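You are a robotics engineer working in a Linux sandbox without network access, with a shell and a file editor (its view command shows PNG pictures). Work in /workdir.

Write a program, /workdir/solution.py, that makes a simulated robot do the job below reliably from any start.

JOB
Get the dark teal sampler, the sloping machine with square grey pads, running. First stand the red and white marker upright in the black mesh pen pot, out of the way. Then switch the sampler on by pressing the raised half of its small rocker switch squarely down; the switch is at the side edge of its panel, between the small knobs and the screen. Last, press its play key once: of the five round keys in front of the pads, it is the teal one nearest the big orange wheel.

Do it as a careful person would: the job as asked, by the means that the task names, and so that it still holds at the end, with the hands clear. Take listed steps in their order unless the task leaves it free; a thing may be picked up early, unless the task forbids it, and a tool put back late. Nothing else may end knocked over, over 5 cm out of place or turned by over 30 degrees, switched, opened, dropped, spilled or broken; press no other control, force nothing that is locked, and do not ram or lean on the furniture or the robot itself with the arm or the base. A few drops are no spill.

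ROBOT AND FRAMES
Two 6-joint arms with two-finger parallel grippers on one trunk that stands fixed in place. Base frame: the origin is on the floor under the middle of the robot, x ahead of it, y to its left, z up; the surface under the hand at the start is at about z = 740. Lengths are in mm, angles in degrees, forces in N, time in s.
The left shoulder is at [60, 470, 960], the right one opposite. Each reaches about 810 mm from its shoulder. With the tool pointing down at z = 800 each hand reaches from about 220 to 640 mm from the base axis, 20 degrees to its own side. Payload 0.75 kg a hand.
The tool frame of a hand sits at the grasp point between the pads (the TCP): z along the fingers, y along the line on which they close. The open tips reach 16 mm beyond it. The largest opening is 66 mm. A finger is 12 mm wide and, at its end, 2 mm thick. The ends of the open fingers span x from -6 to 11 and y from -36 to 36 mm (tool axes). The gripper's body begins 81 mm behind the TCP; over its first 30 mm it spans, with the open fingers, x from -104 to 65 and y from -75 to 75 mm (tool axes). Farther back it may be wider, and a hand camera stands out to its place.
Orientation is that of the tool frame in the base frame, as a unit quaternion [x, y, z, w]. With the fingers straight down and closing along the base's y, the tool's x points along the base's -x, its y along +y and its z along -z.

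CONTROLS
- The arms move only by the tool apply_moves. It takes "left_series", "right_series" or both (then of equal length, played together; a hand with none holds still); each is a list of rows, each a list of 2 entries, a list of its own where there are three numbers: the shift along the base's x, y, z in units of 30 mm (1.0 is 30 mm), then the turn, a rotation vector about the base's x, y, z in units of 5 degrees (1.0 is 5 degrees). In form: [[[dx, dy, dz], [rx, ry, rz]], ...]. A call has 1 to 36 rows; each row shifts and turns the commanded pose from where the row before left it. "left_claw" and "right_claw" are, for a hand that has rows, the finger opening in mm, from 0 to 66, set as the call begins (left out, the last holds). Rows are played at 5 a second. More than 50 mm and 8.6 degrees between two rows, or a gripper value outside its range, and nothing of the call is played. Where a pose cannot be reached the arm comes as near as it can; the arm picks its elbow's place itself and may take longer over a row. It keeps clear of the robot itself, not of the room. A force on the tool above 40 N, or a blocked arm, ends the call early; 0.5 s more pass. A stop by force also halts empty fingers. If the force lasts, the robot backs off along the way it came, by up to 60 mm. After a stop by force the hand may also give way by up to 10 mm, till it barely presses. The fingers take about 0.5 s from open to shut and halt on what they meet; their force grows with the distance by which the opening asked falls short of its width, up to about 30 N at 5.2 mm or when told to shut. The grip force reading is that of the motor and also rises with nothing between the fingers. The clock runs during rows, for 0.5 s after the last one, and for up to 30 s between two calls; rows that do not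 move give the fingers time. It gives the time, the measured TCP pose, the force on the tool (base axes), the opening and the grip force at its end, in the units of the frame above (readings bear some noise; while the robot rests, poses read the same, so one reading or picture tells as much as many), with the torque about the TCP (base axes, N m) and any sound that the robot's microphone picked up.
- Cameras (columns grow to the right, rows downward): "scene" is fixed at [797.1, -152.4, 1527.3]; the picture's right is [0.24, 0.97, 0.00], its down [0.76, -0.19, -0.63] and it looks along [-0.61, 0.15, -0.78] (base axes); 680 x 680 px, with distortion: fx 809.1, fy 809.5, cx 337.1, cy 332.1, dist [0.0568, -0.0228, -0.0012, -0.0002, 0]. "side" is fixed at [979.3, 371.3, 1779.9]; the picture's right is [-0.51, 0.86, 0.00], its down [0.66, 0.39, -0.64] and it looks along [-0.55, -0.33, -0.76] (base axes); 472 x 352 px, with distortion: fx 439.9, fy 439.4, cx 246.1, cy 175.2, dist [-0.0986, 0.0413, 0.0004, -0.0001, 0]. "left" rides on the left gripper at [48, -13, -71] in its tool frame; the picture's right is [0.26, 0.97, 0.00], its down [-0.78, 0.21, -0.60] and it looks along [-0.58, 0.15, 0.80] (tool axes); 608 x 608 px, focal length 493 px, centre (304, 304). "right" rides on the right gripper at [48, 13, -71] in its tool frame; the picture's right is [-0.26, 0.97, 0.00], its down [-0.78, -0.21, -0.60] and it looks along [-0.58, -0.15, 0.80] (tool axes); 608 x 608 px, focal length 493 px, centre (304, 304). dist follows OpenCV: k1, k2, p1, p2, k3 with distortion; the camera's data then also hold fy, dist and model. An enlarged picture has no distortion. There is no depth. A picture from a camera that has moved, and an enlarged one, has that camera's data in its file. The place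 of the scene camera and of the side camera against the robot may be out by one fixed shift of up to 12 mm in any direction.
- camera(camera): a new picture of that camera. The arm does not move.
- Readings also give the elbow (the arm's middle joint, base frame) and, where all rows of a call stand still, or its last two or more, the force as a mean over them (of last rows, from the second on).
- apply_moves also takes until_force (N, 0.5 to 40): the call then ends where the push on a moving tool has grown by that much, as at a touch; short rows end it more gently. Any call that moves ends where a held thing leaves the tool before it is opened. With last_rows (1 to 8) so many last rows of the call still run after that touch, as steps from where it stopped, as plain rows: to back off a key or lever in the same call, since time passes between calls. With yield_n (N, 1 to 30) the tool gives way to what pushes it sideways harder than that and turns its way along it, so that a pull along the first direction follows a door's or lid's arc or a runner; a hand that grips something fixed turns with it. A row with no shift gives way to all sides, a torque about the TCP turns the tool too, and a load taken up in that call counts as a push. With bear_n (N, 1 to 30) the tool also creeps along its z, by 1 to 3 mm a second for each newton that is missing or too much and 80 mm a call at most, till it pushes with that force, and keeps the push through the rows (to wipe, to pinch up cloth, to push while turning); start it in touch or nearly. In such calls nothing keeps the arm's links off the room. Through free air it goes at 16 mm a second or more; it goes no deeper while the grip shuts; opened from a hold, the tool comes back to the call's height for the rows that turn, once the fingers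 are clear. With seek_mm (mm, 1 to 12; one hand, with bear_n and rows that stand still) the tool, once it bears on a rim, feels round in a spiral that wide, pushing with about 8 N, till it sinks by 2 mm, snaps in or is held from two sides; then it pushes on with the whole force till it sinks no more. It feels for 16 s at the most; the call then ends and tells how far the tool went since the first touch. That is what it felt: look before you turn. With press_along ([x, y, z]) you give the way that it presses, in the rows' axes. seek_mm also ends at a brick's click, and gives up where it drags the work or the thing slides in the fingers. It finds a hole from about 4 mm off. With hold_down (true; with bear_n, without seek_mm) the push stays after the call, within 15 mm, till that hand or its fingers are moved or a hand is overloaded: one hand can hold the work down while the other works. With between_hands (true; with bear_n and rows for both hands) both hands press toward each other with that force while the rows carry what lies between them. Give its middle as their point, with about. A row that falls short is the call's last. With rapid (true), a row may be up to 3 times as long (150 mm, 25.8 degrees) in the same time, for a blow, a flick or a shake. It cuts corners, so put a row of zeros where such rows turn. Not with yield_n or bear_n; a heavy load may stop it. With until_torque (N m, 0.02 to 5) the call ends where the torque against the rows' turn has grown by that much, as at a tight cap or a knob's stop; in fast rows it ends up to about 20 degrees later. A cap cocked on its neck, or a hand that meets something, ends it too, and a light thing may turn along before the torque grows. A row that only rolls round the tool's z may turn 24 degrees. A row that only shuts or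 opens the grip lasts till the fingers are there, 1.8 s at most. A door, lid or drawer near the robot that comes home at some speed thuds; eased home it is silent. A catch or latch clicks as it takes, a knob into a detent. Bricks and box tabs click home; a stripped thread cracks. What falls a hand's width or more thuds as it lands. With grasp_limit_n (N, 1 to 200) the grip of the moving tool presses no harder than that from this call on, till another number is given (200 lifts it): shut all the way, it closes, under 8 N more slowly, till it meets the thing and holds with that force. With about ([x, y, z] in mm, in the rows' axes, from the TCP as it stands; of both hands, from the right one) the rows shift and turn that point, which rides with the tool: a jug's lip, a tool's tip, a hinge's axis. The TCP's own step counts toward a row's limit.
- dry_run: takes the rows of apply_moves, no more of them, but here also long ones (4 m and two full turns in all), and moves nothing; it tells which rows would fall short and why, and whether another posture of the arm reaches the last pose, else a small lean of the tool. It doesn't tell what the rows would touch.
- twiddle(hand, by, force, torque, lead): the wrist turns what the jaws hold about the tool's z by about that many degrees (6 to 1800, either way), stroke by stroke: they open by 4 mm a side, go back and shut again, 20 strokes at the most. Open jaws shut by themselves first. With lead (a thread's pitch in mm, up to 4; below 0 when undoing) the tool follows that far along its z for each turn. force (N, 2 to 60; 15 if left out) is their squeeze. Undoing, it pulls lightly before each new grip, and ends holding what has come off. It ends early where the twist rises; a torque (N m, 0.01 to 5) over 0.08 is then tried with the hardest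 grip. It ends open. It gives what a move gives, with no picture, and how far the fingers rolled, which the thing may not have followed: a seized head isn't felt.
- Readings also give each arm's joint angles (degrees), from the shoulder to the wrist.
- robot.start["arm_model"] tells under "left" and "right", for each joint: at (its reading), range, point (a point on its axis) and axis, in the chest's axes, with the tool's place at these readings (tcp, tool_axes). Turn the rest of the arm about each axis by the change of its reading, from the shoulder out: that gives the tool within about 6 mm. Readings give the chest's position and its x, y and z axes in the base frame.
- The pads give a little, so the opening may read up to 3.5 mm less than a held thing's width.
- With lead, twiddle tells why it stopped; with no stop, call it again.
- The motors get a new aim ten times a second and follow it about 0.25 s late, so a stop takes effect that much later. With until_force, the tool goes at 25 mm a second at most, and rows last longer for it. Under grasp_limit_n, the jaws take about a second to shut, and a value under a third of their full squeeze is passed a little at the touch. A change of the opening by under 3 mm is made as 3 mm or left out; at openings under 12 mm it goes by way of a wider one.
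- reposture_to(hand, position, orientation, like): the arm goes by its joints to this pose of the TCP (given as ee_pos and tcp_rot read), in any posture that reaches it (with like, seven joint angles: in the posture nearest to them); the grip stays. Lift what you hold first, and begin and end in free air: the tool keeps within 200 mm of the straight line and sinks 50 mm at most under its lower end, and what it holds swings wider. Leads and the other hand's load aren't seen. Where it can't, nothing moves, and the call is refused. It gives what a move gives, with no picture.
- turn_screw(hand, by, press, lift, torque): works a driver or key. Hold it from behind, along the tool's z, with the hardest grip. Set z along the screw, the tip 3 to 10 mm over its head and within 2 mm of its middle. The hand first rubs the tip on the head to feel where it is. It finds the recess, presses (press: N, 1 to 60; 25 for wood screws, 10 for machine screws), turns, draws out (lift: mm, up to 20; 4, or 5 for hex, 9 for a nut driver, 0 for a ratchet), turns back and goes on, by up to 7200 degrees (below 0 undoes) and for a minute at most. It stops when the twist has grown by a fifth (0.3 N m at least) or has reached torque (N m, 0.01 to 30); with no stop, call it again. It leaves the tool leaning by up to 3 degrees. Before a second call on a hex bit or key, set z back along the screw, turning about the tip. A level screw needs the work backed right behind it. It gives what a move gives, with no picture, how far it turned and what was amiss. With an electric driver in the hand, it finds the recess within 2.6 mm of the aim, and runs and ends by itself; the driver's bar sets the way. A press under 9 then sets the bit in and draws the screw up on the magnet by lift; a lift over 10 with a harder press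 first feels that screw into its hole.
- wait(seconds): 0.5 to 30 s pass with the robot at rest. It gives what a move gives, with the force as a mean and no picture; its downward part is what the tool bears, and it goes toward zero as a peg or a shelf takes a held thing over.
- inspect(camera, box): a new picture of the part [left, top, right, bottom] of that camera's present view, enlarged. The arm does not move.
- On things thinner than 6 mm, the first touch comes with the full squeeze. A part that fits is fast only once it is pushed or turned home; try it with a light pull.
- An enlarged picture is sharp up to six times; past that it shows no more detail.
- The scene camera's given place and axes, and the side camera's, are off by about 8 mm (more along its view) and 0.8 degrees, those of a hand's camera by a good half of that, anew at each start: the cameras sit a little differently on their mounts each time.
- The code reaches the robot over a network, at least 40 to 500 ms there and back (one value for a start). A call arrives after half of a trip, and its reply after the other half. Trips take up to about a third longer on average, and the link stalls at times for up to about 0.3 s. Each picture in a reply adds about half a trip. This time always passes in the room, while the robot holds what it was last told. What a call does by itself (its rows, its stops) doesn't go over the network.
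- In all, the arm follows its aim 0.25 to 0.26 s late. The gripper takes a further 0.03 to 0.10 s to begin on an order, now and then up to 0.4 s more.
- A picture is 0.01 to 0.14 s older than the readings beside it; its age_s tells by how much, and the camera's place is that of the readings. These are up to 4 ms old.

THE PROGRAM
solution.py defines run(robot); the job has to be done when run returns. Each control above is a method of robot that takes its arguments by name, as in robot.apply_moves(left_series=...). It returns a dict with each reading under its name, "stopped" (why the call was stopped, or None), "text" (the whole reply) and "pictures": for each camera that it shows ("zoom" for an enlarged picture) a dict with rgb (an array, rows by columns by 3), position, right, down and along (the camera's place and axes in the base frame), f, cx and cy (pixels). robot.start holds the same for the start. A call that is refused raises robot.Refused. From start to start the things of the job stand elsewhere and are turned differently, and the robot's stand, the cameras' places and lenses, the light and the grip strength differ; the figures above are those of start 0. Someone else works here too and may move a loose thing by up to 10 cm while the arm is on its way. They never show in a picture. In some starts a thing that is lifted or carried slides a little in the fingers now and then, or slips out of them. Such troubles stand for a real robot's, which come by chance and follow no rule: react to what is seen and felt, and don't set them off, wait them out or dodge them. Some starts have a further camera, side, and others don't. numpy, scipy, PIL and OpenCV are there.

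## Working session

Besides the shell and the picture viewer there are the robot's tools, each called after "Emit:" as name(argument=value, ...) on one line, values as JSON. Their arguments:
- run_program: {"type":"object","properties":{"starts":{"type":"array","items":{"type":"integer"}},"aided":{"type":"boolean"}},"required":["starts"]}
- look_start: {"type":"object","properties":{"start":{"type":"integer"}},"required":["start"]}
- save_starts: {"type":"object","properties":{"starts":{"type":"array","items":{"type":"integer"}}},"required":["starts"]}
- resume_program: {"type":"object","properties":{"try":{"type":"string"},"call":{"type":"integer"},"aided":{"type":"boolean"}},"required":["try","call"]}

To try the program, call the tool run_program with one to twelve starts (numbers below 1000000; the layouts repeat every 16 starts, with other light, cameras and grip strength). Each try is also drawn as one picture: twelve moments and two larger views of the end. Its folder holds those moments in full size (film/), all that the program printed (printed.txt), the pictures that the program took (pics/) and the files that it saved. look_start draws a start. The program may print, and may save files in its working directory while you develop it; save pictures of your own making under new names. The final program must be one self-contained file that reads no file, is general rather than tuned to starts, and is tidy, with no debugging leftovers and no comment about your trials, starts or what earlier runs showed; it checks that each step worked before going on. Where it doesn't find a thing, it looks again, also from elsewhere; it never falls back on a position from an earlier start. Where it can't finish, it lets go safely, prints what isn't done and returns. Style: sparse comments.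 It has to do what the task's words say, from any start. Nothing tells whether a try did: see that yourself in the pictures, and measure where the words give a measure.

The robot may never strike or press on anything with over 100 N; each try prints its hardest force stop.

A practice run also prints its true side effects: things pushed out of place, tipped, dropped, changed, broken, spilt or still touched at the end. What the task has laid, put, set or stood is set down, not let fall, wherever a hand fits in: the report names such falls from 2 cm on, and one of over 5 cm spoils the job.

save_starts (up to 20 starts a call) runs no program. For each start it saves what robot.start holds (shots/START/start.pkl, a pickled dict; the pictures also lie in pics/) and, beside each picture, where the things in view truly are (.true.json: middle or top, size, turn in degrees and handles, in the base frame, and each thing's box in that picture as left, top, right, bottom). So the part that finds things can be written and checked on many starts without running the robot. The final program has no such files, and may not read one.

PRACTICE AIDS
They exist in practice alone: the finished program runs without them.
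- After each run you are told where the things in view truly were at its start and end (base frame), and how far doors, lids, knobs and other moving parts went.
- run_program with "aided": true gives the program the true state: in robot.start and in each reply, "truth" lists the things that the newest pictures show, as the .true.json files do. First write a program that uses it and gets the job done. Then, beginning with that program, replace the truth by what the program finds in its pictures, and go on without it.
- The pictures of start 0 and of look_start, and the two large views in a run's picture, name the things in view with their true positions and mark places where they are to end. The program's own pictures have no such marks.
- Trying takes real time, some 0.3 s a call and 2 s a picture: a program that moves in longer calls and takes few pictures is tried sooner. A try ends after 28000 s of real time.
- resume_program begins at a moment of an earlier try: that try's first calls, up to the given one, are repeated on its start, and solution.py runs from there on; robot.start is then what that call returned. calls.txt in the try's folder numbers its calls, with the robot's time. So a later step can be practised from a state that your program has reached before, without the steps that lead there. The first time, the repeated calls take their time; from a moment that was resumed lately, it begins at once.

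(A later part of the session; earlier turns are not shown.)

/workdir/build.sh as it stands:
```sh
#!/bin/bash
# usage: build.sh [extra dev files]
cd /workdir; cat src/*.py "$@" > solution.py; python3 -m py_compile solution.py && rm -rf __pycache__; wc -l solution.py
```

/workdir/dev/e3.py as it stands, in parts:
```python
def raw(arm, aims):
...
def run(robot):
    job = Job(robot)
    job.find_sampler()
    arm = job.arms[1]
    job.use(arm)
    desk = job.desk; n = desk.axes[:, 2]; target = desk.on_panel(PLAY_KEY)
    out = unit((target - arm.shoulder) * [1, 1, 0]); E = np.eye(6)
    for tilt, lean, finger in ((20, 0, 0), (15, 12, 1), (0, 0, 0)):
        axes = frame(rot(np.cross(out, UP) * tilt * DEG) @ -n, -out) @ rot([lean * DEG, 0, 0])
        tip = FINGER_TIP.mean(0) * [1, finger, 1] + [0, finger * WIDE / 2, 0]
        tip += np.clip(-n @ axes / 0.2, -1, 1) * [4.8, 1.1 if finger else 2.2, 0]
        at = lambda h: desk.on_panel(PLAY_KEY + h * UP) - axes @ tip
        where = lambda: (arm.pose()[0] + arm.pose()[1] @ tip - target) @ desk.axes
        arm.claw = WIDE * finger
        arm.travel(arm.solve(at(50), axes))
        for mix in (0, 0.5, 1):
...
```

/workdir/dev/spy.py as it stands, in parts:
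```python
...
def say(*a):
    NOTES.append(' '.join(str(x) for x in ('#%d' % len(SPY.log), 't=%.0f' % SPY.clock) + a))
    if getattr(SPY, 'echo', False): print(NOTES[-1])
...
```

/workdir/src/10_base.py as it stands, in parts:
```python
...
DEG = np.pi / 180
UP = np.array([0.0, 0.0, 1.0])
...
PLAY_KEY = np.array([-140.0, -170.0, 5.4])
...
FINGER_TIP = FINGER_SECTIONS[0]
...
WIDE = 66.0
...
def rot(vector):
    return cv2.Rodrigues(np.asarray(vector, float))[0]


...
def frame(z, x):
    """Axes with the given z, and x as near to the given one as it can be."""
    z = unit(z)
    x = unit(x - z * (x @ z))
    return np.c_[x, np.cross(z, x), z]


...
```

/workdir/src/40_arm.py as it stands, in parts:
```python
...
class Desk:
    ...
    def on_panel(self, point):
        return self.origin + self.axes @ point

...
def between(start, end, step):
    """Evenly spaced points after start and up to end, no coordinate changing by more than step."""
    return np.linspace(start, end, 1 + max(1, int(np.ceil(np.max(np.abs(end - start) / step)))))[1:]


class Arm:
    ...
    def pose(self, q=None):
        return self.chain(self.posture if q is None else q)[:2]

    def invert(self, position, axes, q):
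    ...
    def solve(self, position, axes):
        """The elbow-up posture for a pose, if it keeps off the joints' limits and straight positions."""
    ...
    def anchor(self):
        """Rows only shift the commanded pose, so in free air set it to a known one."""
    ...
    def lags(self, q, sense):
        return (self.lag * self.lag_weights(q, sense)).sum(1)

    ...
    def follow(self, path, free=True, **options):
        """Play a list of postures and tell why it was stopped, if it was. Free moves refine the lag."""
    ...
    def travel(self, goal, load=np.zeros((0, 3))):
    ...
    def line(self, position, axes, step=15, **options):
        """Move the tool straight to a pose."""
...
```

```bash
cd /workdir; for r in 019_start0 019_start9; do grep ' press ' runs/$r/notes.txt | cut -d' ' -f4- ; echo; done
```

```text
20 0 0 0.0 3+1 [-3.  -0.8  2. ] [-2.  -0.6 -0.9] [ 1.7 -0.3 10.4]
20 0 0 0.5 3+1 [-1.7  0.5  1.2] [-0.8  0.6 -1.1] [ 1.   0.6 12. ]
20 0 0 0.0 2+1 [-2.  -0.2  2.7] [-2.8 -0.3 -1.1] [ 1.1  0.8 10.4]
20 0 0 0.5 1+1 [-0.5  0.7  1.4] [ 0.3  0.8 -1. ] [ 0.6  0.9 11.3]
20 0 0 0.0 1+0 [-2.3 -0.4  1.8] [-0.6 -0.5 -0.9] [ 2.9  0.4 11.7]
20 0 0 0.5 2+0 [-0.8  0.1  1.6] [ 0.1  0.4 -0.9] [-0.7  1.  10.3]
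20 0 0.5 0.0 1+0 [-0.3  0.3  4.4] [ 0.   1.6 -1. ] [ 4.2  1.8 11.1]
20 0 0.5 0.5 1+0 [-0.   1.2  4.1] [-0.1  2.1 -1.1] [-1.   2.   7.6]
20 0 0.5 0.0 1+1 [-1.1  0.4  1.7] [ 0.2  0.9 -1. ] [ 4.1  2.1 11.7]
20 0 0.5 0.5 2+2 [-0.9  1.6  2.4] [ 0.8  2.  -1. ] [ 0.8  3.  10.4]
20 0 0.5 0.0 2+1 [-1.6  0.7  1.7] [ 0.5  1.4 -1. ] [ 5.6  2.9 13.6]
20 0 0.5 0.5 1+1 [-0.3  1.   1.8] [ 0.3  1.3 -1.2] [ 2.3  2.  10.7]
20 0 1 0.0 2+1 [-1.4  1.6  1. ] [ 1.   2.2 -0.9] [ 6.6  2.7 11.6]
20 0 1 0.5 2+1 [-2.   0.7  1.8] [-0.7  0.9 -1.1] [ 2.   1.1 12.6]
20 0 1 0.0 2+1 [-2.1  0.9  2.6] [-0.3  1.3 -1. ] [ 6.5  1.8 13.3]
20 0 1 0.5 3+1 [-0.4 -0.3  2.1] [ 1.5  0.2 -1. ] [ 4.1 -0.1 11. ]
20 0 1 0.0 2+2 [-0.2  0.9  0.7] [ 2.   1.5 -0.9] [ 8.   2.  12.6]
20 0 1 0.5 1+1 [-0.8  0.7  2.1] [ 1.2  1.1 -0.7] [ 2.6  2.4 11. ]
15 1 0 0.0 1+0 [-2.7  0.1  2.2] [-2.6  1.8 -1.3] [ 1.2  1.8 10.9]
15 1 0 0.5 1+0 [-0.2  1.8  2.6] [ 0.1  2.4 -1.6] [-1.   1.   7.9]
15 1 0 0.0 1+0 [-1.8  0.8  3. ] [-1.6  1.  -1.5] [ 2.8  1.6 10.6]
15 1 0 0.5 1+0 [-1.6 -0.2  1.7] [-0.9  0.  -1.2] [ 0.4 -1.7 10.7]
15 1 0 0.0 1+0 [-2.8  0.1  2.8] [-2.5  0.2 -1.5] [ 2.6  1.  12.1]
15 1 0 0.5 1+0 [-0.1 -0.2  2.6] [ 0.3  0.2 -1.2] [ 0.  -1.7  9.2]
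15 1 0.5 0.0 1+0 [-0.9  0.2  2.2] [-0.9  0.1 -1.2] [ 4.2  0.5 11.2]
15 1 0.5 0.5 1+0 [-0.5  1.6  3.3] [-0.7  1.5 -1.3] [ 0.5  0.7 10.8]
15 1 0.5 0.0 1+0 [-3.1  0.8  2.2] [-2.6  1.1 -1.5] [ 2.3  1.3 10.6]
15 1 0.5 0.5 1+0 [-1.5  0.5  3.5] [-1.3  1.5 -1.4] [ 2.   0.4 12.3]
15 1 0.5 0.0 1+0 [-1.2 -0.4  3.3] [-1.   0.5 -1.4] [ 3.8  0.9 11.2]
15 1 0.5 0.5 1+1 [-3.4  0.5  2.5] [-2.7  0.8 -1.3] [ 0.1  1.1 11.9]
15 1 1 0.0 1+0 [-2.5  0.7  3. ] [-1.9  1.  -1.5] [ 3.3  3.2 10.3]
15 1 1 0.5 1+0 [-1.2 -0.6  2.4] [ 1.2  1.2 -1.7] [3.  0.2 9.9]
15 1 1 0.0 1+0 [-1.2 -0.2  1.2] [ 0.8  0.2 -1.4] [ 6.5  1.9 12.2]
15 1 1 0.5 1+0 [-0.  -0.4  2.3] [ 0.2  1.4 -1.6] [3.  1.3 9.9]
15 1 1 0.0 1+0 [-1.6  0.3  2.5] [-1.1  0.8 -1.5] [ 4.3  2.7 10.3]
15 1 1 0.5 1+0 [-1.3  0.4  4. ] [-0.8  1.2 -1.7] [2.4 1.8 9.9]
0 0 0 0.0 4+4 [1.6 0.4 5.6] [-0.6  0.5 -1.4] [2.2 0.8 7.6]
0 0 0 0.5 4+4 [-0.5  0.9  2.5] [-0.7  0.8 -1.3] [-0.3  0.9  8.6]
0 0 0 0.0 2+3 [-0.2  0.3  4.5] [-2.4 -0.4 -1.3] [-0.2 -0.   7.1]
0 0 0 0.5 3+4 [0.5 0.4 4.7] [-0.5 -0.  -1.4] [-1.2 -0.8  8.2]
0 0 0.5 0.0 4+2 [-2.1  0.3  1.7] [-0.3  0.2 -1.5] [4.4 0.1 9.7]
0 0 0.5 0.5 2+1 [1.8 0.2 4.7] [-0.3 -0.  -1.4] [1.1 0.4 8.4]
0 0 0.5 0.0 1+0 [-0.9  0.1  2.9] [ 0.3  0.2 -1.5] [4.1 0.7 7. ]
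0 0 0.5 0.5 4+4 [2.2 0.4 5.1] [ 1.4 -0.3 -1.4] [2.5 0.2 7.7]
0 0 1 0.0 1+4 [ 0.4 -0.5  3.6] [ 1.1  0.3 -1.7] [7.1 0.7 9.8]
0 0 1 0.5 1+0 [-1.7 -1.6  2.6] [-0.7 -1.3 -1.4] [ 0.7 -1.3  7.8]
0 0 1 0.0 1+4 [-2.7  0.1  1.3] [-1.5  0.2 -1.5] [4.  0.7 8.1]
0 0 1 0.5 1+3 [ 0.1 -0.3  3.6] [ 0.4 -0.4 -1.6] [ 1.5 -0.3  8.4]

20 0 0 0.0 2+0 [-1.3  0.6  4.5] [-2.3  0.4 -1.7] [0.1 0.5 8.3]
20 0 0 0.5 2+1 [-0.7 -0.6  1.1] [ 1.5 -0.6 -1.5] [ 1.7 -0.9 11.1]
20 0 0 0.0 1+1 [-0.1  1.   2.5] [ 0.4  0.3 -1.8] [ 4.1  0.5 10.9]
20 0 0 0.5 3+1 [-0.9 -0.2  2.2] [ 0.6 -0.3 -1.4] [ 2.8 -0.6 16. ]
20 0 0 0.0 1+1 [-1.  -0.3  3.9] [ 0.3 -0.6 -1.3] [ 4.8 -0.7 10.7]
20 0 0 0.5 3+1 [ 0.3 -1.1  1.1] [ 1.2 -1.  -1.6] [ 1.5 -1.8 10.9]
20 0 0.5 0.0 1+0 [-1.3  0.5  3.1] [-1.9  0.6 -1.4] [ 4.6 -0.7 13.4]
20 0 0.5 0.5 1+0 [0.7 0.8 4.3] [ 1.9  1.3 -1.6] [2.2 0.8 9.7]
20 0 0.5 0.0 2+1 [ 1.4 -0.2  3. ] [ 1.7 -0.4 -1.7] [ 7.4  0.2 12.9]
20 0 0.5 0.5 2+1 [1.4 0.5 3.6] [ 0.7  0.3 -2. ] [ 1.6 -0.1  7.4]
20 0 0.5 0.0 1+0 [-3.6 -0.4  0.8] [-1.3 -0.3 -1.7] [ 4.9  0.  12.9]
20 0 0.5 0.5 2+2 [2.3 0.5 4.1] [ 3.   0.9 -1.6] [ 5.3  0.5 11.1]
20 0 1 0.0 1+0 [1.5 0.6 5.5] [ 3.7  0.5 -1.3] [ 7.1  0.7 10.6]
20 0 1 0.5 2+1 [1.7 0.2 2.8] [ 3.7  0.4 -1.2] [ 2.3 -0.5  8.5]
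20 0 1 0.0 2+0 [-2.  -0.   2.3] [-0.9 -0.1 -1.6] [ 3.8 -0.  11.8]
20 0 1 0.5 2+2 [-0.  -1.6  1.4] [ 1.5 -1.4 -1.6] [ 2.8 -1.8 10.6]
20 0 1 0.0 3+1 [-0.4  0.8  1.8] [ 0.5  0.8 -1.5] [ 6.1  0.9 11.4]
20 0 1 0.5 2+1 [-2.7 -4.   0.4] [-0.4 -3.7 -1. ] [ 0.4 -3.6 12.7]
15 1 0 0.0 1+0 [0.1 0.8 4.8] [-1.   0.7 -2. ] [1.9 0.2 9.2]
15 1 0 0.5 1+0 [ 0.8 -0.6  2.7] [ 0.9 -0.4 -1.8] [ 2.3 -1.2 12.7]
15 1 0 0.0 1+0 [-0.2 -0.5  1.8] [-0.6 -0.8 -1.8] [ 5.4 -1.1 13.4]
15 1 0 0.5 1+0 [-2.1 -0.8  2.5] [-2.  -0.6 -1.9] [-0.8 -1.4 11.2]
15 1 0 0.0 1+0 [ 1.9 -0.6  1.8] [ 0.9 -0.3 -1.9] [ 6.6 -0.8 12.5]
15 1 0 0.5 1+0 [-0.7  0.1  1.2] [ 0.7  0.7 -1.8] [ 2.9 -0.1 13.6]
15 1 0.5 0.0 1+0 [-0.9  0.5  5.3] [-1.6  0.7 -1.9] [ 3.8  1.1 10.9]
15 1 0.5 0.5 1+0 [ 1.3 -0.7  4.3] [ 0.8 -0.2 -1.8] [ 0.9 -1.6  9.6]
15 1 0.5 0.0 2+0 [ 0.4 -0.2  4.5] [ 1.1  0.6 -1.6] [ 6.   0.4 12.1]
15 1 0.5 0.5 1+0 [-0.6  0.5  5. ] [-0.6  0.5 -2. ] [-0.9 -0.8  6.5]
15 1 0.5 0.0 1+0 [-2.2 -1.   3.7] [-0.9 -0.7 -1.6] [ 4.5  0.1 13.4]
15 1 0.5 0.5 1+1 [1.7 0.2 3.9] [ 0.1  0.7 -2. ] [1.  0.3 9.9]
15 1 1 0.0 1+0 [2.7 0.8 7.3] [ 1.8  1.5 -2.2] [6.3 2.  7.6]
15 1 1 0.5 1+0 [-1.8 -0.1  2.5] [-2.6  0.7 -2.1] [ 0.2  0.9 11. ]
15 1 1 0.0 1+0 [ 1.7 -0.5  5.8] [ 2.4  0.1 -2.1] [ 7.3  0.9 10.2]
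15 1 1 0.5 1+0 [-1.6 -0.7  3.7] [-2.3 -0.7 -2.1] [-0.6 -0.6  7. ]
15 1 1 0.0 1+0 [0.5 0.1 5.9] [ 0.8  1.1 -2.1] [4.6 2.8 7.7]
15 1 1 0.5 1+0 [-2.3 -0.3  1.8] [-0.5  0.6 -1.9] [ 1.7  1.5 12. ]
0 0 0 0.0 0+3 [-2.7  1.1 -1.9] [-2.   1.  -2.2] [ 4.9  2.2 13.9]
0 0 0 0.5 4+1 [-0.8  0.6  0.7] [-0.8  0.9 -1.8] [ 2.3  1.  13.6]
0 0 0 0.0 1+1 [ 0.6 -1.1  4.6] [-0.4 -0.9 -2.3] [4.  0.3 9.7]
0 0 0 0.5 4+2 [-0.5 -0.4  7.2] [-1.9 -0.1 -2.1] [-2.7 -0.6  7.1]
0 0 0.5 0.0 4!+0 [-0.8  0.2  4. ] [ 0.8  0.2 -1.9] [ 8.2  0.9 21.9]
0 0 0.5 0.5 1+0 [-4.   2.9  5.9] [-3.7  3.2 -2. ] [-2.9  3.7 10.8]
0 0 0.5 0.0 1+2 [-2.3  3.   2.8] [-1.1  3.5 -1.9] [ 4.3  4.6 11.2]
0 0 0.5 0.5 3+0 [-0.7  1.9  4.1] [-1.4  2.4 -1.8] [ 1.1  2.2 14.4]
0 0 1 0.0 1+1 [2.2 0.5 5.5] [ 3.3  0.8 -1.6] [ 8.2  2.1 11.3]
0 0 1 0.5 1+2 [-0.5  0.2  4.3] [ 0.2  0.3 -1.7] [-0.   0.2  7.5]
0 0 1 0.0 4+2 [-2.8  0.3  3.3] [-2.9  0.2 -2.1] [1.3 1.  8.5]
0 0 1 0.5 0+4 [-1.7  0.1 -1.9] [-1.4  0.1 -2.1] [ 1.7 -0.   9.1]
```

```bash
cd /workdir && python3 - <<'E'
s=open('/workdir/dev/e3.py').read()
s=s[:s.index('    for tilt, lean, finger in')]+'''    for tilt, lean, finger in ((15, 25, 1), (0, 25, 1), (15, 25, 0), (-15, 25, 1), (15, -25, -1), (28, 15, 1)):
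        axes = frame(rot(np.cross(out, UP) * tilt * DEG) @ -n, -out) @ rot([lean * DEG, 0, 0])
        tip = FINGER_TIP.mean(0) * [1, finger, 1] + [0, finger * WIDE / 2, 0]
        tip += np.clip(-n @ axes / 0.2, -1, 1) * [4.8, 1.1 if finger else 2.2, 0]
        at = lambda h: desk.on_panel(PLAY_KEY + h * UP) - axes @ tip
        where = lambda: (arm.pose()[0] + arm.pose()[1] @ tip - target) @ desk.axes
        if arm.solve(at(0), axes) is None or arm.solve(at(50), axes) is None: print('no', tilt, lean); continue
        arm.claw = WIDE * abs(finger)
        arm.travel(arm.solve(at(50), axes))
        res = []
        for rep in range(9):
            if not arm.anchored: arm.anchor()
            arm.line(at(18), axes); arm.line(at(7), axes)
            p0 = where(); P, R = arm.pose()
            v = (1, 1, 3)[rep % 3]
            path = lambda hs: [arm.invert(P + n * (h - p0[2]), R, arm.posture) for h in hs]
            arm.clicks = 0; st = arm.follow(path(between(p0[2:], np.array([-5.5]), v)[:, 0]), free=False); d = '%d%s' % (arm.clicks, '!' if st else ''); p1 = where()
            if rep % 2:
                arm.clicks = 0; arm.follow(path([2, 6, 10, 14]), free=False); u = 'L%d' % arm.clicks
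            else:
                back = (arm.lags(arm.posture, -1) - arm.lags(arm.posture, 1)) * E[1]
                u = 'S' + raw(arm, np.linspace(arm.aim, arm.aim + back - 2 * DEG * E[1], 10)[1:]); arm.sense[1] = -1
            p2 = where(); arm.clicks = 0
            res.append('%s%s+%s' % ('f' * (v > 1), d, u)); say('press', tilt, lean, finger, res[-1], p0, p1, p2)
        print(tilt, lean, finger, *res)
        arm.line(at(50), axes)
'''
open('/workdir/dev/e3.py','w').write(s)
E
./build.sh dev/e3.py dev/spy.py
```

```text
911 solution.py
```

Emit:
run_program(starts=[0,3], aided=true)

```text
start 0: the program ran to its end; ended at 473 s after 240 calls; force stops 0; side effects: none; picture: runs/020_start0/film.png
truly, at the start (base frame, mm): marker pen middle [245.0, 64.0, 749.0], turned -83.0 degrees; pen pot top [332.0, 196.0, 744.0], turned 130.0 degrees; sampler power switch middle [568.0, 17.0, 822.0], turned to -12.0 degrees (shut -12.0, open 12.0); sampler play key middle [514.0, -196.0, 807.0], slid to -0.0 (shut 0.0, open 2.0); sampler tempo wheel middle [464.0, -50.0, 814.0], turned to 90.0 degrees (shut 0.0, open 270.0); pen pot middle [332.0, 196.0, 789.0], turned 130.0 degrees; sampler bar key middle [466.0, -96.0, 806.0], slid to -0.0 (shut 0.0, open 2.0); sampler step key middle [475.0, -116.0, 806.0], slid to -0.0 (shut 0.0, open 2.0); sampler tap key middle [485.0, -135.0, 806.0], slid to -0.0 (shut 0.0, open 2.0); sampler loop key middle [490.0, -85.0, 808.0], slid to -0.0 (shut 0.0, open 2.0); sampler song key middle [499.0, -105.0, 808.0], slid to -0.0 (shut 0.0, open 2.0); sampler undo key middle [494.0, -155.0, 806.0], slid to -0.0 (shut 0.0, open 2.0); sampler trim key middle [508.0, -125.0, 808.0], slid to -0.0 (shut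 0.0, open 2.0); sampler load key middle [517.0, -144.0, 808.0], slid to -0.0 (shut 0.0, open 2.0); sampler record gain knob middle [513.0, -8.0, 823.0], turned to 135.0 degrees (shut 0.0, open 270.0); sampler volume knob middle [529.0, -42.0, 823.0], turned to 135.0 degrees (shut 0.0, open 270.0)
truly, at the end (base frame, mm): marker pen middle [245.0, 64.0, 749.0], turned -83.0 degrees; pen pot top [332.0, 196.0, 744.0], turned 130.0 degrees; sampler power switch middle [568.0, 17.0, 822.0], turned to -12.0 degrees (shut -12.0, open 12.0); sampler play key middle [514.0, -196.0, 807.0], slid to -0.0 (shut 0.0, open 2.0); sampler stop key middle [531.0, -232.0, 807.0], slid to -0.0 (shut 0.0, open 2.0); sampler record key middle [548.0, -268.0, 807.0], slid to -0.0 (shut 0.0, open 2.0); sampler pad two middle [576.0, -211.0, 812.0], slid to -0.0 (shut 0.0, open 2.0); sampler pad one middle [559.0, -175.0, 812.0], slid to -0.0 (shut 0.0, open 2.0); sampler pad three middle [593.0, -247.0, 812.0], slid to -0.0 (shut 0.0, open 2.0); sampler undo key middle [494.0, -155.0, 806.0], slid to -0.0 (shut 0.0, open 2.0); sampler load key middle [517.0, -144.0, 808.0], slid to -0.0 (shut 0.0, open 2.0); sampler save key middle [564.0, -305.0, 807.0], slid to -0.0 (shut 0.0, open 2.0); sampler pad seven middle [616.0, -192.0, 817.0], slid to -0.0 (shut 0.0, open 2.0); sampler tap key middle [485.0, -135.0, 806.0], slid to -0.0 (shut 0.0, open 2.0); sampler pad six middle [599.0, -156.0, 817.0], slid to -0.0 (shut 0.0, open 2.0); sampler trim key middle [508.0, -125.0, 808.0], slid to -0.0 (shut 0.0, open 2.0)
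truly, parts that move: sampler power switch turns from -12 (shut) to 12 (open) degrees: -12 at the start, -12 to -12 on the way, -12 at the end; sampler play key slides from 0 (shut) to 2 (open) mm: -0 at the start, -0 to 2 on the way, -0 at the end; sampler tempo wheel turns from 0 (shut) to 270 (open) degrees: 90 at the start, 90 to 90 on the way, 90 at the end; sampler bar key slides from 0 (shut) to 2 (open) mm: -0 at the start, -0 to -0 on the way, -0 at the end; sampler step key slides from 0 (shut) to 2 (open) mm: -0 at the start, -0 to -0 on the way, -0 at the end; sampler tap key slides from 0 (shut) to 2 (open) mm: -0 at the start, -0 to -0 on the way, -0 at the end; sampler loop key slides from 0 (shut) to 2 (open) mm: -0 at the start, -0 to -0 on the way, -0 at the end; sampler song key slides from 0 (shut) to 2 (open) mm: -0 at the start, -0 to -0 on the way, -0 at the end
15 25 1 1+S0 1+L0 f1+S0 1+L0 1+S0 f1+L0 1+S1 2+L0 f1+S0
0 25 1 1+S0 1+L0 f1+S0 1+L0 2+S0 f1+L0 1+S0 1+L0 f1+S0
15 25 0 1+S0 1+L0 f1+S1 1+L0 1+S0 f1+L0 2+S1 1+L0 f1+S1
-15 25 1 1+S0 1+L0 f1+S0 1+L0 1+S0 f1+L1 1+S0 1+L0 f1+S0
15 -25 -1 1+S0 1+L0 f1+S0 1+L0 1+S0 f1+L0 1+S0 1+L0 f1+S0
28 15 1 1+S0 1+L0 f1+S0 1+L0 1+S1 f1+L0 1+S1 1+L0 f1+S0
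calls 241 pics 5 cpu 4

start 3: the program ran to its end; ended at 431 s after 242 calls; force stops 0; side effects: none; picture: runs/020_start3/film.png
truly, at the start (base frame, mm): marker pen middle [333.0, 116.0, 749.0], turned -179.0 degrees; pen pot top [272.0, 219.0, 744.0], turned 96.0 degrees; sampler power switch middle [568.0, -33.0, 822.0], turned to -12.0 degrees (shut -12.0, open 12.0); sampler play key middle [514.0, -246.0, 807.0], slid to -0.0 (shut 0.0, open 2.0); sampler tempo wheel middle [464.0, -100.0, 814.0], turned to 90.0 degrees (shut 0.0, open 270.0); sampler bar key middle [466.0, -146.0, 806.0], slid to -0.0 (shut 0.0, open 2.0); sampler step key middle [475.0, -166.0, 806.0], slid to -0.0 (shut 0.0, open 2.0); sampler loop key middle [490.0, -135.0, 808.0], slid to -0.0 (shut 0.0, open 2.0); pen pot middle [272.0, 219.0, 789.0], turned 96.0 degrees; drinking glass middle [466.0, 186.0, 799.0], turned -90.0 degrees; sampler tap key middle [485.0, -185.0, 806.0], slid to -0.0 (shut 0.0, open 2.0); sampler song key middle [499.0, -155.0, 808.0], slid to -0.0 (shut 0.0, open 2.0); sampler record gain knob middle [513.0, -58.0, 823.0], turned to 135.0 degrees (shut 0.0, open 270.0); sampler undo key middle [494.0, -205.0, 806.0], slid to -0.0 (shut 0.0, open 2.0); sampler trim key middle [508.0, -175.0, 808.0], slid to -0.0 (shut 0.0, open 2.0); sampler volume knob middle [529.0, -92.0, 823.0], turned to 135.0 degrees (shut 0.0, open 270.0)
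truly, at the end (base frame, mm): marker pen middle [333.0, 116.0, 749.0], turned -179.0 degrees; pen pot top [272.0, 219.0, 744.0], turned 96.0 degrees; sampler power switch middle [568.0, -33.0, 822.0], turned to -12.0 degrees (shut -12.0, open 12.0); sampler play key middle [514.0, -246.0, 807.0], slid to -0.0 (shut 0.0, open 2.0); sampler stop key middle [531.0, -282.0, 807.0], slid to -0.0 (shut 0.0, open 2.0); sampler record key middle [548.0, -318.0, 807.0], slid to -0.0 (shut 0.0, open 2.0); sampler pad two middle [576.0, -261.0, 812.0], slid to -0.0 (shut 0.0, open 2.0); sampler pad one middle [559.0, -225.0, 812.0], slid to -0.0 (shut 0.0, open 2.0); sampler pad three middle [593.0, -297.0, 812.0], slid to -0.0 (shut 0.0, open 2.0); sampler save key middle [564.0, -355.0, 807.0], slid to -0.0 (shut 0.0, open 2.0); sampler pad seven middle [616.0, -242.0, 817.0], slid to -0.0 (shut 0.0, open 2.0); sampler pad six middle [599.0, -206.0, 817.0], slid to -0.0 (shut 0.0, open 2.0); sampler pad four middle [609.0, -334.0, 812.0], slid to -0.0 (shut 0.0, open 2.0); sampler pad eight middle [633.0, -278.0, 817.0], slid to -0.0 (shut 0.0, open 2.0); sampler decay slider middle [545.0, -152.0, 819.0], slid to 3.9 (shut 0.0, open 50.0); sampler filter slider middle [579.0, -164.0, 822.0], slid to 29.9 (shut 0.0, open 50.0)
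truly, parts that move: sampler power switch turns from -12 (shut) to 12 (open) degrees: -12 at the start, -12 to -12 on the way, -12 at the end; sampler play key slides from 0 (shut) to 2 (open) mm: -0 at the start, -0 to 2 on the way, -0 at the end; sampler tempo wheel turns from 0 (shut) to 270 (open) degrees: 90 at the start, 90 to 90 on the way, 90 at the end; sampler bar key slides from 0 (shut) to 2 (open) mm: -0 at the start, -0 to -0 on the way, -0 at the end; sampler step key slides from 0 (shut) to 2 (open) mm: -0 at the start, -0 to -0 on the way, -0 at the end; sampler loop key slides from 0 (shut) to 2 (open) mm: -0 at the start, -0 to -0 on the way, -0 at the end; sampler tap key slides from 0 (shut) to 2 (open) mm: -0 at the start, -0 to -0 on the way, -0 at the end; sampler song key slides from 0 (shut) to 2 (open) mm: -0 at the start, -0 to -0 on the way, -0 at the end
15 25 1 1+S0 1+L0 f1+S0 1+L0 1+S0 f1+L0 1+S0 1+L0 f1+S0
0 25 1 1+S1 1+L0 f1+S1 1+L0 1+S0 f1+L1 1+S1 1+L1 f1+S0
15 25 0 1+S1 1+L0 f1+S1 1+L0 1+S0 f1+L0 1+S0 1+L0 f1+S0
-15 25 1 1+S0 1+L0 f1+S0 1+L0 1+S0 f1+L0 1+S0 1+L0 f1+S0
15 -25 -1 1+S0 1+L0 f2+S0 1+L0 1+S0 f1+L0 1+S0 1+L0 f1+S0
28 15 1 1+S1 1+L0 f1+S1 1+L0 1+S1 f1+L0 1+S1 1+L0 f1+S0
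calls 243 pics 6 cpu 4
```

```bash
cd /workdir && ls . src dev && cat build.sh && cat src/10_base.py src/20_panel.py
```

```text
.:
build.sh
dev
pics
runs
shots
solution.py
src
start0
view

dev:
ba.py
cam.py
e1.py
e2.py
e3.py
err.py
err2.py
fake.py
fing.py
kin.py
lag.py
lg.py
montage.py
panel.py
pics.py
show.py
spy.py
t1.py
t2.py
t3.py
truth.py
x1.py
x2.py
x3.py
x4.py
xlib.py

src:
10_base.py
20_panel.py
30_things.py
40_arm.py
50_job.py
#!/bin/bash
# usage: build.sh [extra dev files]
cd /workdir; cat src/*.py "$@" > solution.py; python3 -m py_compile solution.py && rm -rf __pycache__; wc -l solution.py
"""Stand the marker in the pen pot, switch the sampler on and press its play key.

Lengths are in mm and angles in radians. Each arm calibrates its joints and its camera on
the sampler's panel and on its own fingertips, and then works from what that camera sees.
"""
from itertools import chain, product

import cv2
import numpy as np
from scipy.optimize import least_squares
from scipy.spatial import cKDTree
from scipy.spatial.transform import Rotation

DEG = np.pi / 180
UP = np.array([0.0, 0.0, 1.0])
TABLE_GUESS = 740.0

MARKER_LENGTH, MARKER_RADIUS = 135.0, 9.0
POT_RADIUS, POT_HEIGHT, POT_FLOOR = 40.0, 98.0, 4.0
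GLASS_RADIUS, GLASS_HEIGHT = 45.0, 120.0

# Panel frame: origin on the panel under the switch, x to the screen, z out of the panel.
PANEL_SLOPE, PANEL_HEIGHT = 5.75 * DEG, 78.0
ROCKER = np.array([6.0, 0.0, 8.0])
PLAY_KEY = np.array([-140.0, -170.0, 5.4])
# Keys, pads, knobs and wheel: x, y, half width, corner radius, foot z, top z
CONTROLS = np.array(
    [(x, y, r, r, 0.4, 3.3) for x, r in ((-141, 5.8), (-115, 5.6)) for y in (-59, -81, -103, -125)]
    + [(5, y, 5.6, 5.6, 0.5, 3.4) for y in (-72, -98, -124)]
    + [(-140, -170 - 40 * i, 8.75, 8.75, 0.3, 5.35) for i in range(5)]
    + [(x, -170 - 40 * i, 16.45, 8.7, 0.3, 6.0) for x in (0, -45, -90) for i in range(5)]
    + [(x, y, 6.65, 6.65, 20.8, 20.8) for x, y in ((-60, 0), (-60, -37), (-10, -37))]
    + [(-123, -17, 15.55, 15.55, 16.9, 16.9)], float)
CONTROL_CENTRES = np.c_[CONTROLS[:, :2], CONTROLS[:, 4:6].mean(1)]
PANEL_MIDDLE = np.array([-80.0, -110.0, 0.0])
# Solids as lowest corner, highest corner and rise along x: the body, its knobs and sliders,
# the screen, the hull of the side cheek, and all that stands behind.
SAMPLER_SOLIDS = [((-198, -380, -99), (110, 35, 6), 0), ((-150, -135, 0), (-48, 12, 22), 0),
                  ((-50, -135, 0), (2, -25, 22), 0), ((30, -380, -99), (110, 35, -22), 0.95),
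                  ((-195, 19, -99), (110, 35, 39), 0.18), ((105, -999, -99), (999, 120, 330), 0)]

# The robot: the edge of its stand (base frame) and its hand (tool frame; finger y from the pad).
STAND_FRONT, STAND_TOP = 180.0, 833.0
HAND_BOXES = [[(-20, -75, -100), (20, 75, -76)], [(-38, -22, -135), (20, 22, -100)],
              [(-112, -25, -140), (-62, 25, -92)], [(40, -28, -92), (68, 28, -65)],
              [(-32, -32, -235), (32, 32, -135)]]
HAND = np.array([p for low, high in HAND_BOXES
                 for p in product(*(np.linspace(a, b, 2 + (b - a) // 30) for a, b in zip(low, high)))])
FINGER_SECTIONS = np.array([[(x, y, z) for x in (back, front) for y in (0, thick)] for z, back, front, thick in
                            ((15.4, -1.5, 8.1, 2.2), (-4, -9, 13.7, 10.8), (-50, -27, 27, 22))])
FINGER_TIP = FINGER_SECTIONS[0]
FINGER_SHANK = np.linspace(FINGER_SECTIONS[1], FINGER_SECTIONS[2], 8).reshape(-1, 3)
FINGER_EDGES = np.array([[(8.15, 2.65, 15.35), (12.15, 10.77, -4)], [(8.15, 0, 15.35), (-1.45, -0.1, 15.3)],
                         [(-1.45, -0.1, 15.3), (-12.35, 2.96, -14)]])
WIDE = 66.0


class Unfinished(Exception):
    """A step that cannot be completed."""


def unit(v):
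    v = np.asarray(v, float)
    return v / np.linalg.norm(v, axis=-1, keepdims=True)


def rot(vector):
    return cv2.Rodrigues(np.asarray(vector, float))[0]


def rotvec(matrix):
    return Rotation.from_matrix(matrix).as_rotvec()


def heading(angle):
    return np.stack([np.cos(angle), np.sin(angle), np.zeros_like(angle, dtype=float)], -1)


def frame(z, x):
    """Axes with the given z, and x as near to the given one as it can be."""
    z = unit(z)
    x = unit(x - z * (x @ z))
    return np.c_[x, np.cross(z, x), z]


def panel_axes(yaw):
    return rot(yaw * UP) @ rot([0, -PANEL_SLOPE, 0])


def sample(image, uv):
    """Bilinear values of an image at pixel places of any shape; NaN outside it."""
    flat = np.nan_to_num(uv.reshape(-1, 2), nan=-9).clip(-9, 9999).astype(np.float32)
    rows = np.resize(flat, (len(flat) // 1024 + 1, 1024, 2))
    values = cv2.remap(image, rows, None, cv2.INTER_LINEAR, borderValue=(np.nan,) * 4)
    return values.reshape(-1, *image.shape[2:])[:len(flat)].reshape(uv.shape[:-1] + image.shape[2:])


class View:
    """A picture with its camera's place and lens."""

    def __init__(self, picture):
        self.rgb = np.asarray(picture["rgb"])[..., :3].astype(np.float32)
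        self.position = np.array(picture["position"], float)
        self.axes = Rotation.from_matrix(np.c_[picture["right"], picture["down"], picture["along"]]).as_matrix()
        self.f = picture["f"]
        self.lens = np.array([[self.f, 0, picture["cx"]], [0, picture.get("fy", self.f), picture["cy"]], [0, 0, 1]])
        self.dist = np.array(picture.get("dist", np.zeros(5)), float)
        self.colour = cv2.GaussianBlur(self.rgb, (0, 0), 1.0)
        self.tone = np.log(self.colour @ np.float32([0.25, 0.5, 0.25]) + 8)

    def pixels(self, local):
        with np.errstate(all="ignore"):
            n = local[..., :2] / local[..., 2:]
            r2 = (n ** 2).sum(-1, keepdims=True)
            n = np.where((local[..., 2:] > 1) & (r2 < 1.5), n * (1 + self.dist[0] * r2 + self.dist[1] * r2 ** 2), np.nan)
        return n * np.diag(self.lens)[:2] + self.lens[:2, 2]

    def project(self, points):
        return self.pixels((points - self.position) @ self.axes)

    def at(self, image, points):
        return sample(image, self.project(points))

    def rays(self, uv):
        n = cv2.undistortPoints(np.array(uv, float).reshape(-1, 1, 2), self.lens, self.dist)[:, 0]
        return unit(np.c_[n, np.ones(len(n))] @ self.axes.T)

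    def red(self):
        r, g, b = self.colour.transpose(2, 0, 1) + 4
        return ((r > 1.6 * g) & (r > 1.6 * b) & (g < 1.45 * b) & (r > 30)).astype(np.float32)

    def yellow(self):
        r, g, b = self.colour.transpose(2, 0, 1) + 4
        return ((g > 1.7 * b) & (r < 1.4 * g) & (r > 0.9 * g) & (g > 50)).astype(np.float32)


# ---------------------------------------------------------------- the sampler's panel

def bright_blobs(view):
    """Column, row and radius of each bright, convex patch that holds over several thresholds."""
    tone = cv2.GaussianBlur(view.tone, (0, 0), 0.8)
    found = []
    for level in np.arange(np.percentile(tone, 5), tone.max(), 0.07):
        for line in cv2.findContours((tone > level).astype(np.uint8), cv2.RETR_LIST, cv2.CHAIN_APPROX_NONE)[0]:
            if not 12 <= len(line) <= 700 or cv2.contourArea(line, True) > -14:
                continue
            m = cv2.moments(line)
            area = m["m00"]
            ellipse = 4 * np.pi * np.sqrt(max(m["mu20"] * m["mu02"] - m["mu11"] ** 2, 0)) / area
            whole = line.min() > 0 and (line[:, 0].max(0) < np.array(tone.shape[::-1]) - 1).all()
            if whole and area > 0.9 * ellipse and area > 0.88 * cv2.contourArea(cv2.convexHull(line)):
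                found.append((m["m10"] / area, m["m01"] / area, np.sqrt(area / np.pi) + 0.5))
    found, blobs = np.array(found).reshape(-1, 3), []
    while len(found):
        same = (np.hypot(*(found - found[-1])[:, :2].T) < 0.6 * found[:, 2]) & (found[:, 2] < 2.2 * found[-1, 2] + 2)
        if same.sum() >= 3:
            blobs.append(np.median(found[same], 0))
        found = found[~same]
    return np.array(blobs).reshape(-1, 3)


def panel_guesses(view, blobs, height):
    """Rough poses of the panel from pairs of blobs, with the controls that each one explains."""
    rays = view.rays(blobs[:, :2])
    steep = np.maximum(-rays[:, 2], 0.05)
    reach = (view.position[2] - height) / steep
    seen = (view.position + rays * reach[:, None]) @ [1, 1j, 0]
    radius = blobs[:, 2] * reach / view.f * (rays @ view.axes[:, 2]) ** 1.5 / np.sqrt(steep)
    size = CONTROLS[:, 2] * np.where(CONTROLS[:, 3] < CONTROLS[:, 2], 1.19, 1.08)
    alike = (np.abs(np.log(radius[:, None] / size)) < 0.33) & (steep[:, None] > 0.2)
    known = CONTROLS[:, :2] @ [1, 1j]
    i, j = np.nonzero(np.triu(np.abs(np.abs(seen[:, None] - seen) - 70) < 40))
    a, b = np.nonzero(np.abs(np.abs(known[:, None] - known) - 65) < 35)
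    scale = (seen[j] - seen[i])[:, None] / (known[b] - known[a])
    m, n = np.nonzero(alike[i][:, a] & alike[j][:, b] & (np.abs(np.log(np.abs(scale))) < 0.2))
    scale, middle, place = scale[m, n], (known[a] + known[b])[n] / 2, (seen[i] + seen[j])[m] / 2
    origin = place - scale * middle
    expected = scale[:, None] * known + origin[:, None]
    gap, nearest = cKDTree(np.c_[seen.real, seen.imag]).query(np.stack([expected.real, expected.imag], -1))
    slack = 5 + 0.07 * np.abs(known - middle[:, None])
    votes = alike[nearest, np.arange(len(known))] * np.clip(1 - (gap / slack) ** 2, 0, 1)
    order = np.argsort(-votes.sum(1))
    for _ in range(25):
        if not len(order):
            return
        h = order[0]
        order = order[(np.abs(origin[order] - origin[h]) > 15) | (np.abs(scale[order] - scale[h]) > 0.15)]
        turn = view.axes.T @ panel_axes(np.angle(scale[h]))
        spot = ([place[h].real, place[h].imag, height] - view.position) @ view.axes / abs(scale[h])
        yield turn, spot - turn @ [middle[h].real, middle[h].imag, 3], votes[h] > 0.2, nearest[h], alike


def match_panel(view, height):
    """The pose of the panel in the camera's axes that puts the most controls on blobs."""
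    blobs = bright_blobs(view)
    if len(blobs) < 8:
        return None
    tree, best, most = cKDTree(blobs[:, :2]), None, 7
    for guess, shift, used, nearest, alike in panel_guesses(view, blobs, height):
        turn = guess
        for slack in (7, 5, 4, 3, 2.2):
            if used.sum() < 5:
                break
            _, spin, shift = cv2.solvePnP(CONTROL_CENTRES[used], blobs[nearest[used], :2].copy(), view.lens, view.dist,
                                          rotvec(turn).reshape(3, 1), shift.reshape(3, 1).copy(), True)
            turn, shift = rot(spin), shift.ravel()
            local = CONTROL_CENTRES @ turn.T + shift
            gap, nearest = tree.query(np.nan_to_num(view.pixels(local), nan=-1e4))
            used = (gap * np.abs(local[:, 2]) / view.f < slack) & alike[nearest, np.arange(len(local))]
        if used.sum() > most and np.linalg.norm(rotvec(turn @ guess.T)) < 0.3:
            best, most = (turn, shift), used.sum()
    return best


def edge_steps(image, uv, normal, reach):
    """Offset and height of the steepest fall in brightness along each normal, within reach."""
    along = np.linspace(-1, 1, 41) * np.reshape(reach, (-1, 1)) + np.zeros((len(uv), 1))
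    across = normal[:, None, ::-1] * [1.5, -1.5]
    fall = np.nan_to_num(sum(
        sign * sample(image, uv[:, None] + (along - 1.2 * sign)[..., None] * normal[:, None] + k * across)
        for sign in (1, -1) for k in (-1, 0, 1)) / 3)
    rows, peak = np.arange(len(uv)), fall[:, 1:-1].argmax(1) + 1
    before, top, after = (fall[rows, peak + k] for k in (-1, 0, 1))
    between = np.clip(0.5 * (before - after) / np.minimum(before - 2 * top + after, -1e-6), -1, 1)
    return along[rows, peak] + between * reach / 20, np.where((top >= before) & (top >= after), top, 0)


def fit_panel(view, turn, shift):
    """The pose fitted to the outlines of the controls, and the middle of those that were seen."""
    ring = heading(np.arange(24) * np.pi / 12 + 0.13)
    half, corner, foot, top = CONTROLS[:, 2:6].T[..., None]
    points = CONTROL_CENTRES[:, None] + (half - corner)[..., None] * np.sign(ring) + corner[..., None] * ring
    points[..., 2] = np.where(((-turn.T @ shift - points) * ring).sum(-1) > 0, foot, top)
    points, tangents = points.reshape(-1, 3), np.tile(np.cross(UP, ring), (len(CONTROLS), 1))
    for reach in (2.5, 1.8, 1.2, 1.2):
        local = points @ turn.T + shift
        uv = view.pixels(local)
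        normal = unit(view.pixels(local + 0.1 * tangents @ turn.T) - uv)[:, ::-1] * [-1, 1]
        span = np.clip(reach * view.f / np.maximum(local[:, 2], 1), 2.5, 30)
        offset, height = edge_steps(view.tone, uv, normal, span)
        good = height.reshape(len(CONTROLS), -1) > 0.12
        seen = good.mean(1) > 0.45
        if seen.sum() < 8:
            return None
        good = (good & seen[:, None]).ravel()
        edge, normal, span = (uv + offset[:, None] * normal)[good], normal[good], span[good]
        for _ in range(4):
            local = points[good] @ turn.T + shift
            misfit = ((view.pixels(local) - edge) * normal).sum(1)
            slope = np.c_[normal, -(normal * local[:, :2]).sum(1) / local[:, 2]] * view.f / local[:, 2:]
            slope = np.c_[np.cross(local, slope), slope]
            weighted = slope.T / (1 + (misfit / (0.3 * span)) ** 2)
            step = np.nan_to_num(-np.linalg.solve(weighted @ slope + 1e-6 * np.eye(6), weighted @ misfit))
            turn, shift = rot(step[:3]) @ turn, rot(step[:3]) @ shift + step[3:]
    if not np.median(np.abs(misfit) / span) < 0.2:
        return None
    return turn, shift, CONTROL_CENTRES[seen].mean(0)


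def find_panel(view, table):
    pose = match_panel(view, table + PANEL_HEIGHT - 6)
    return pose and fit_panel(view, *pose)
```

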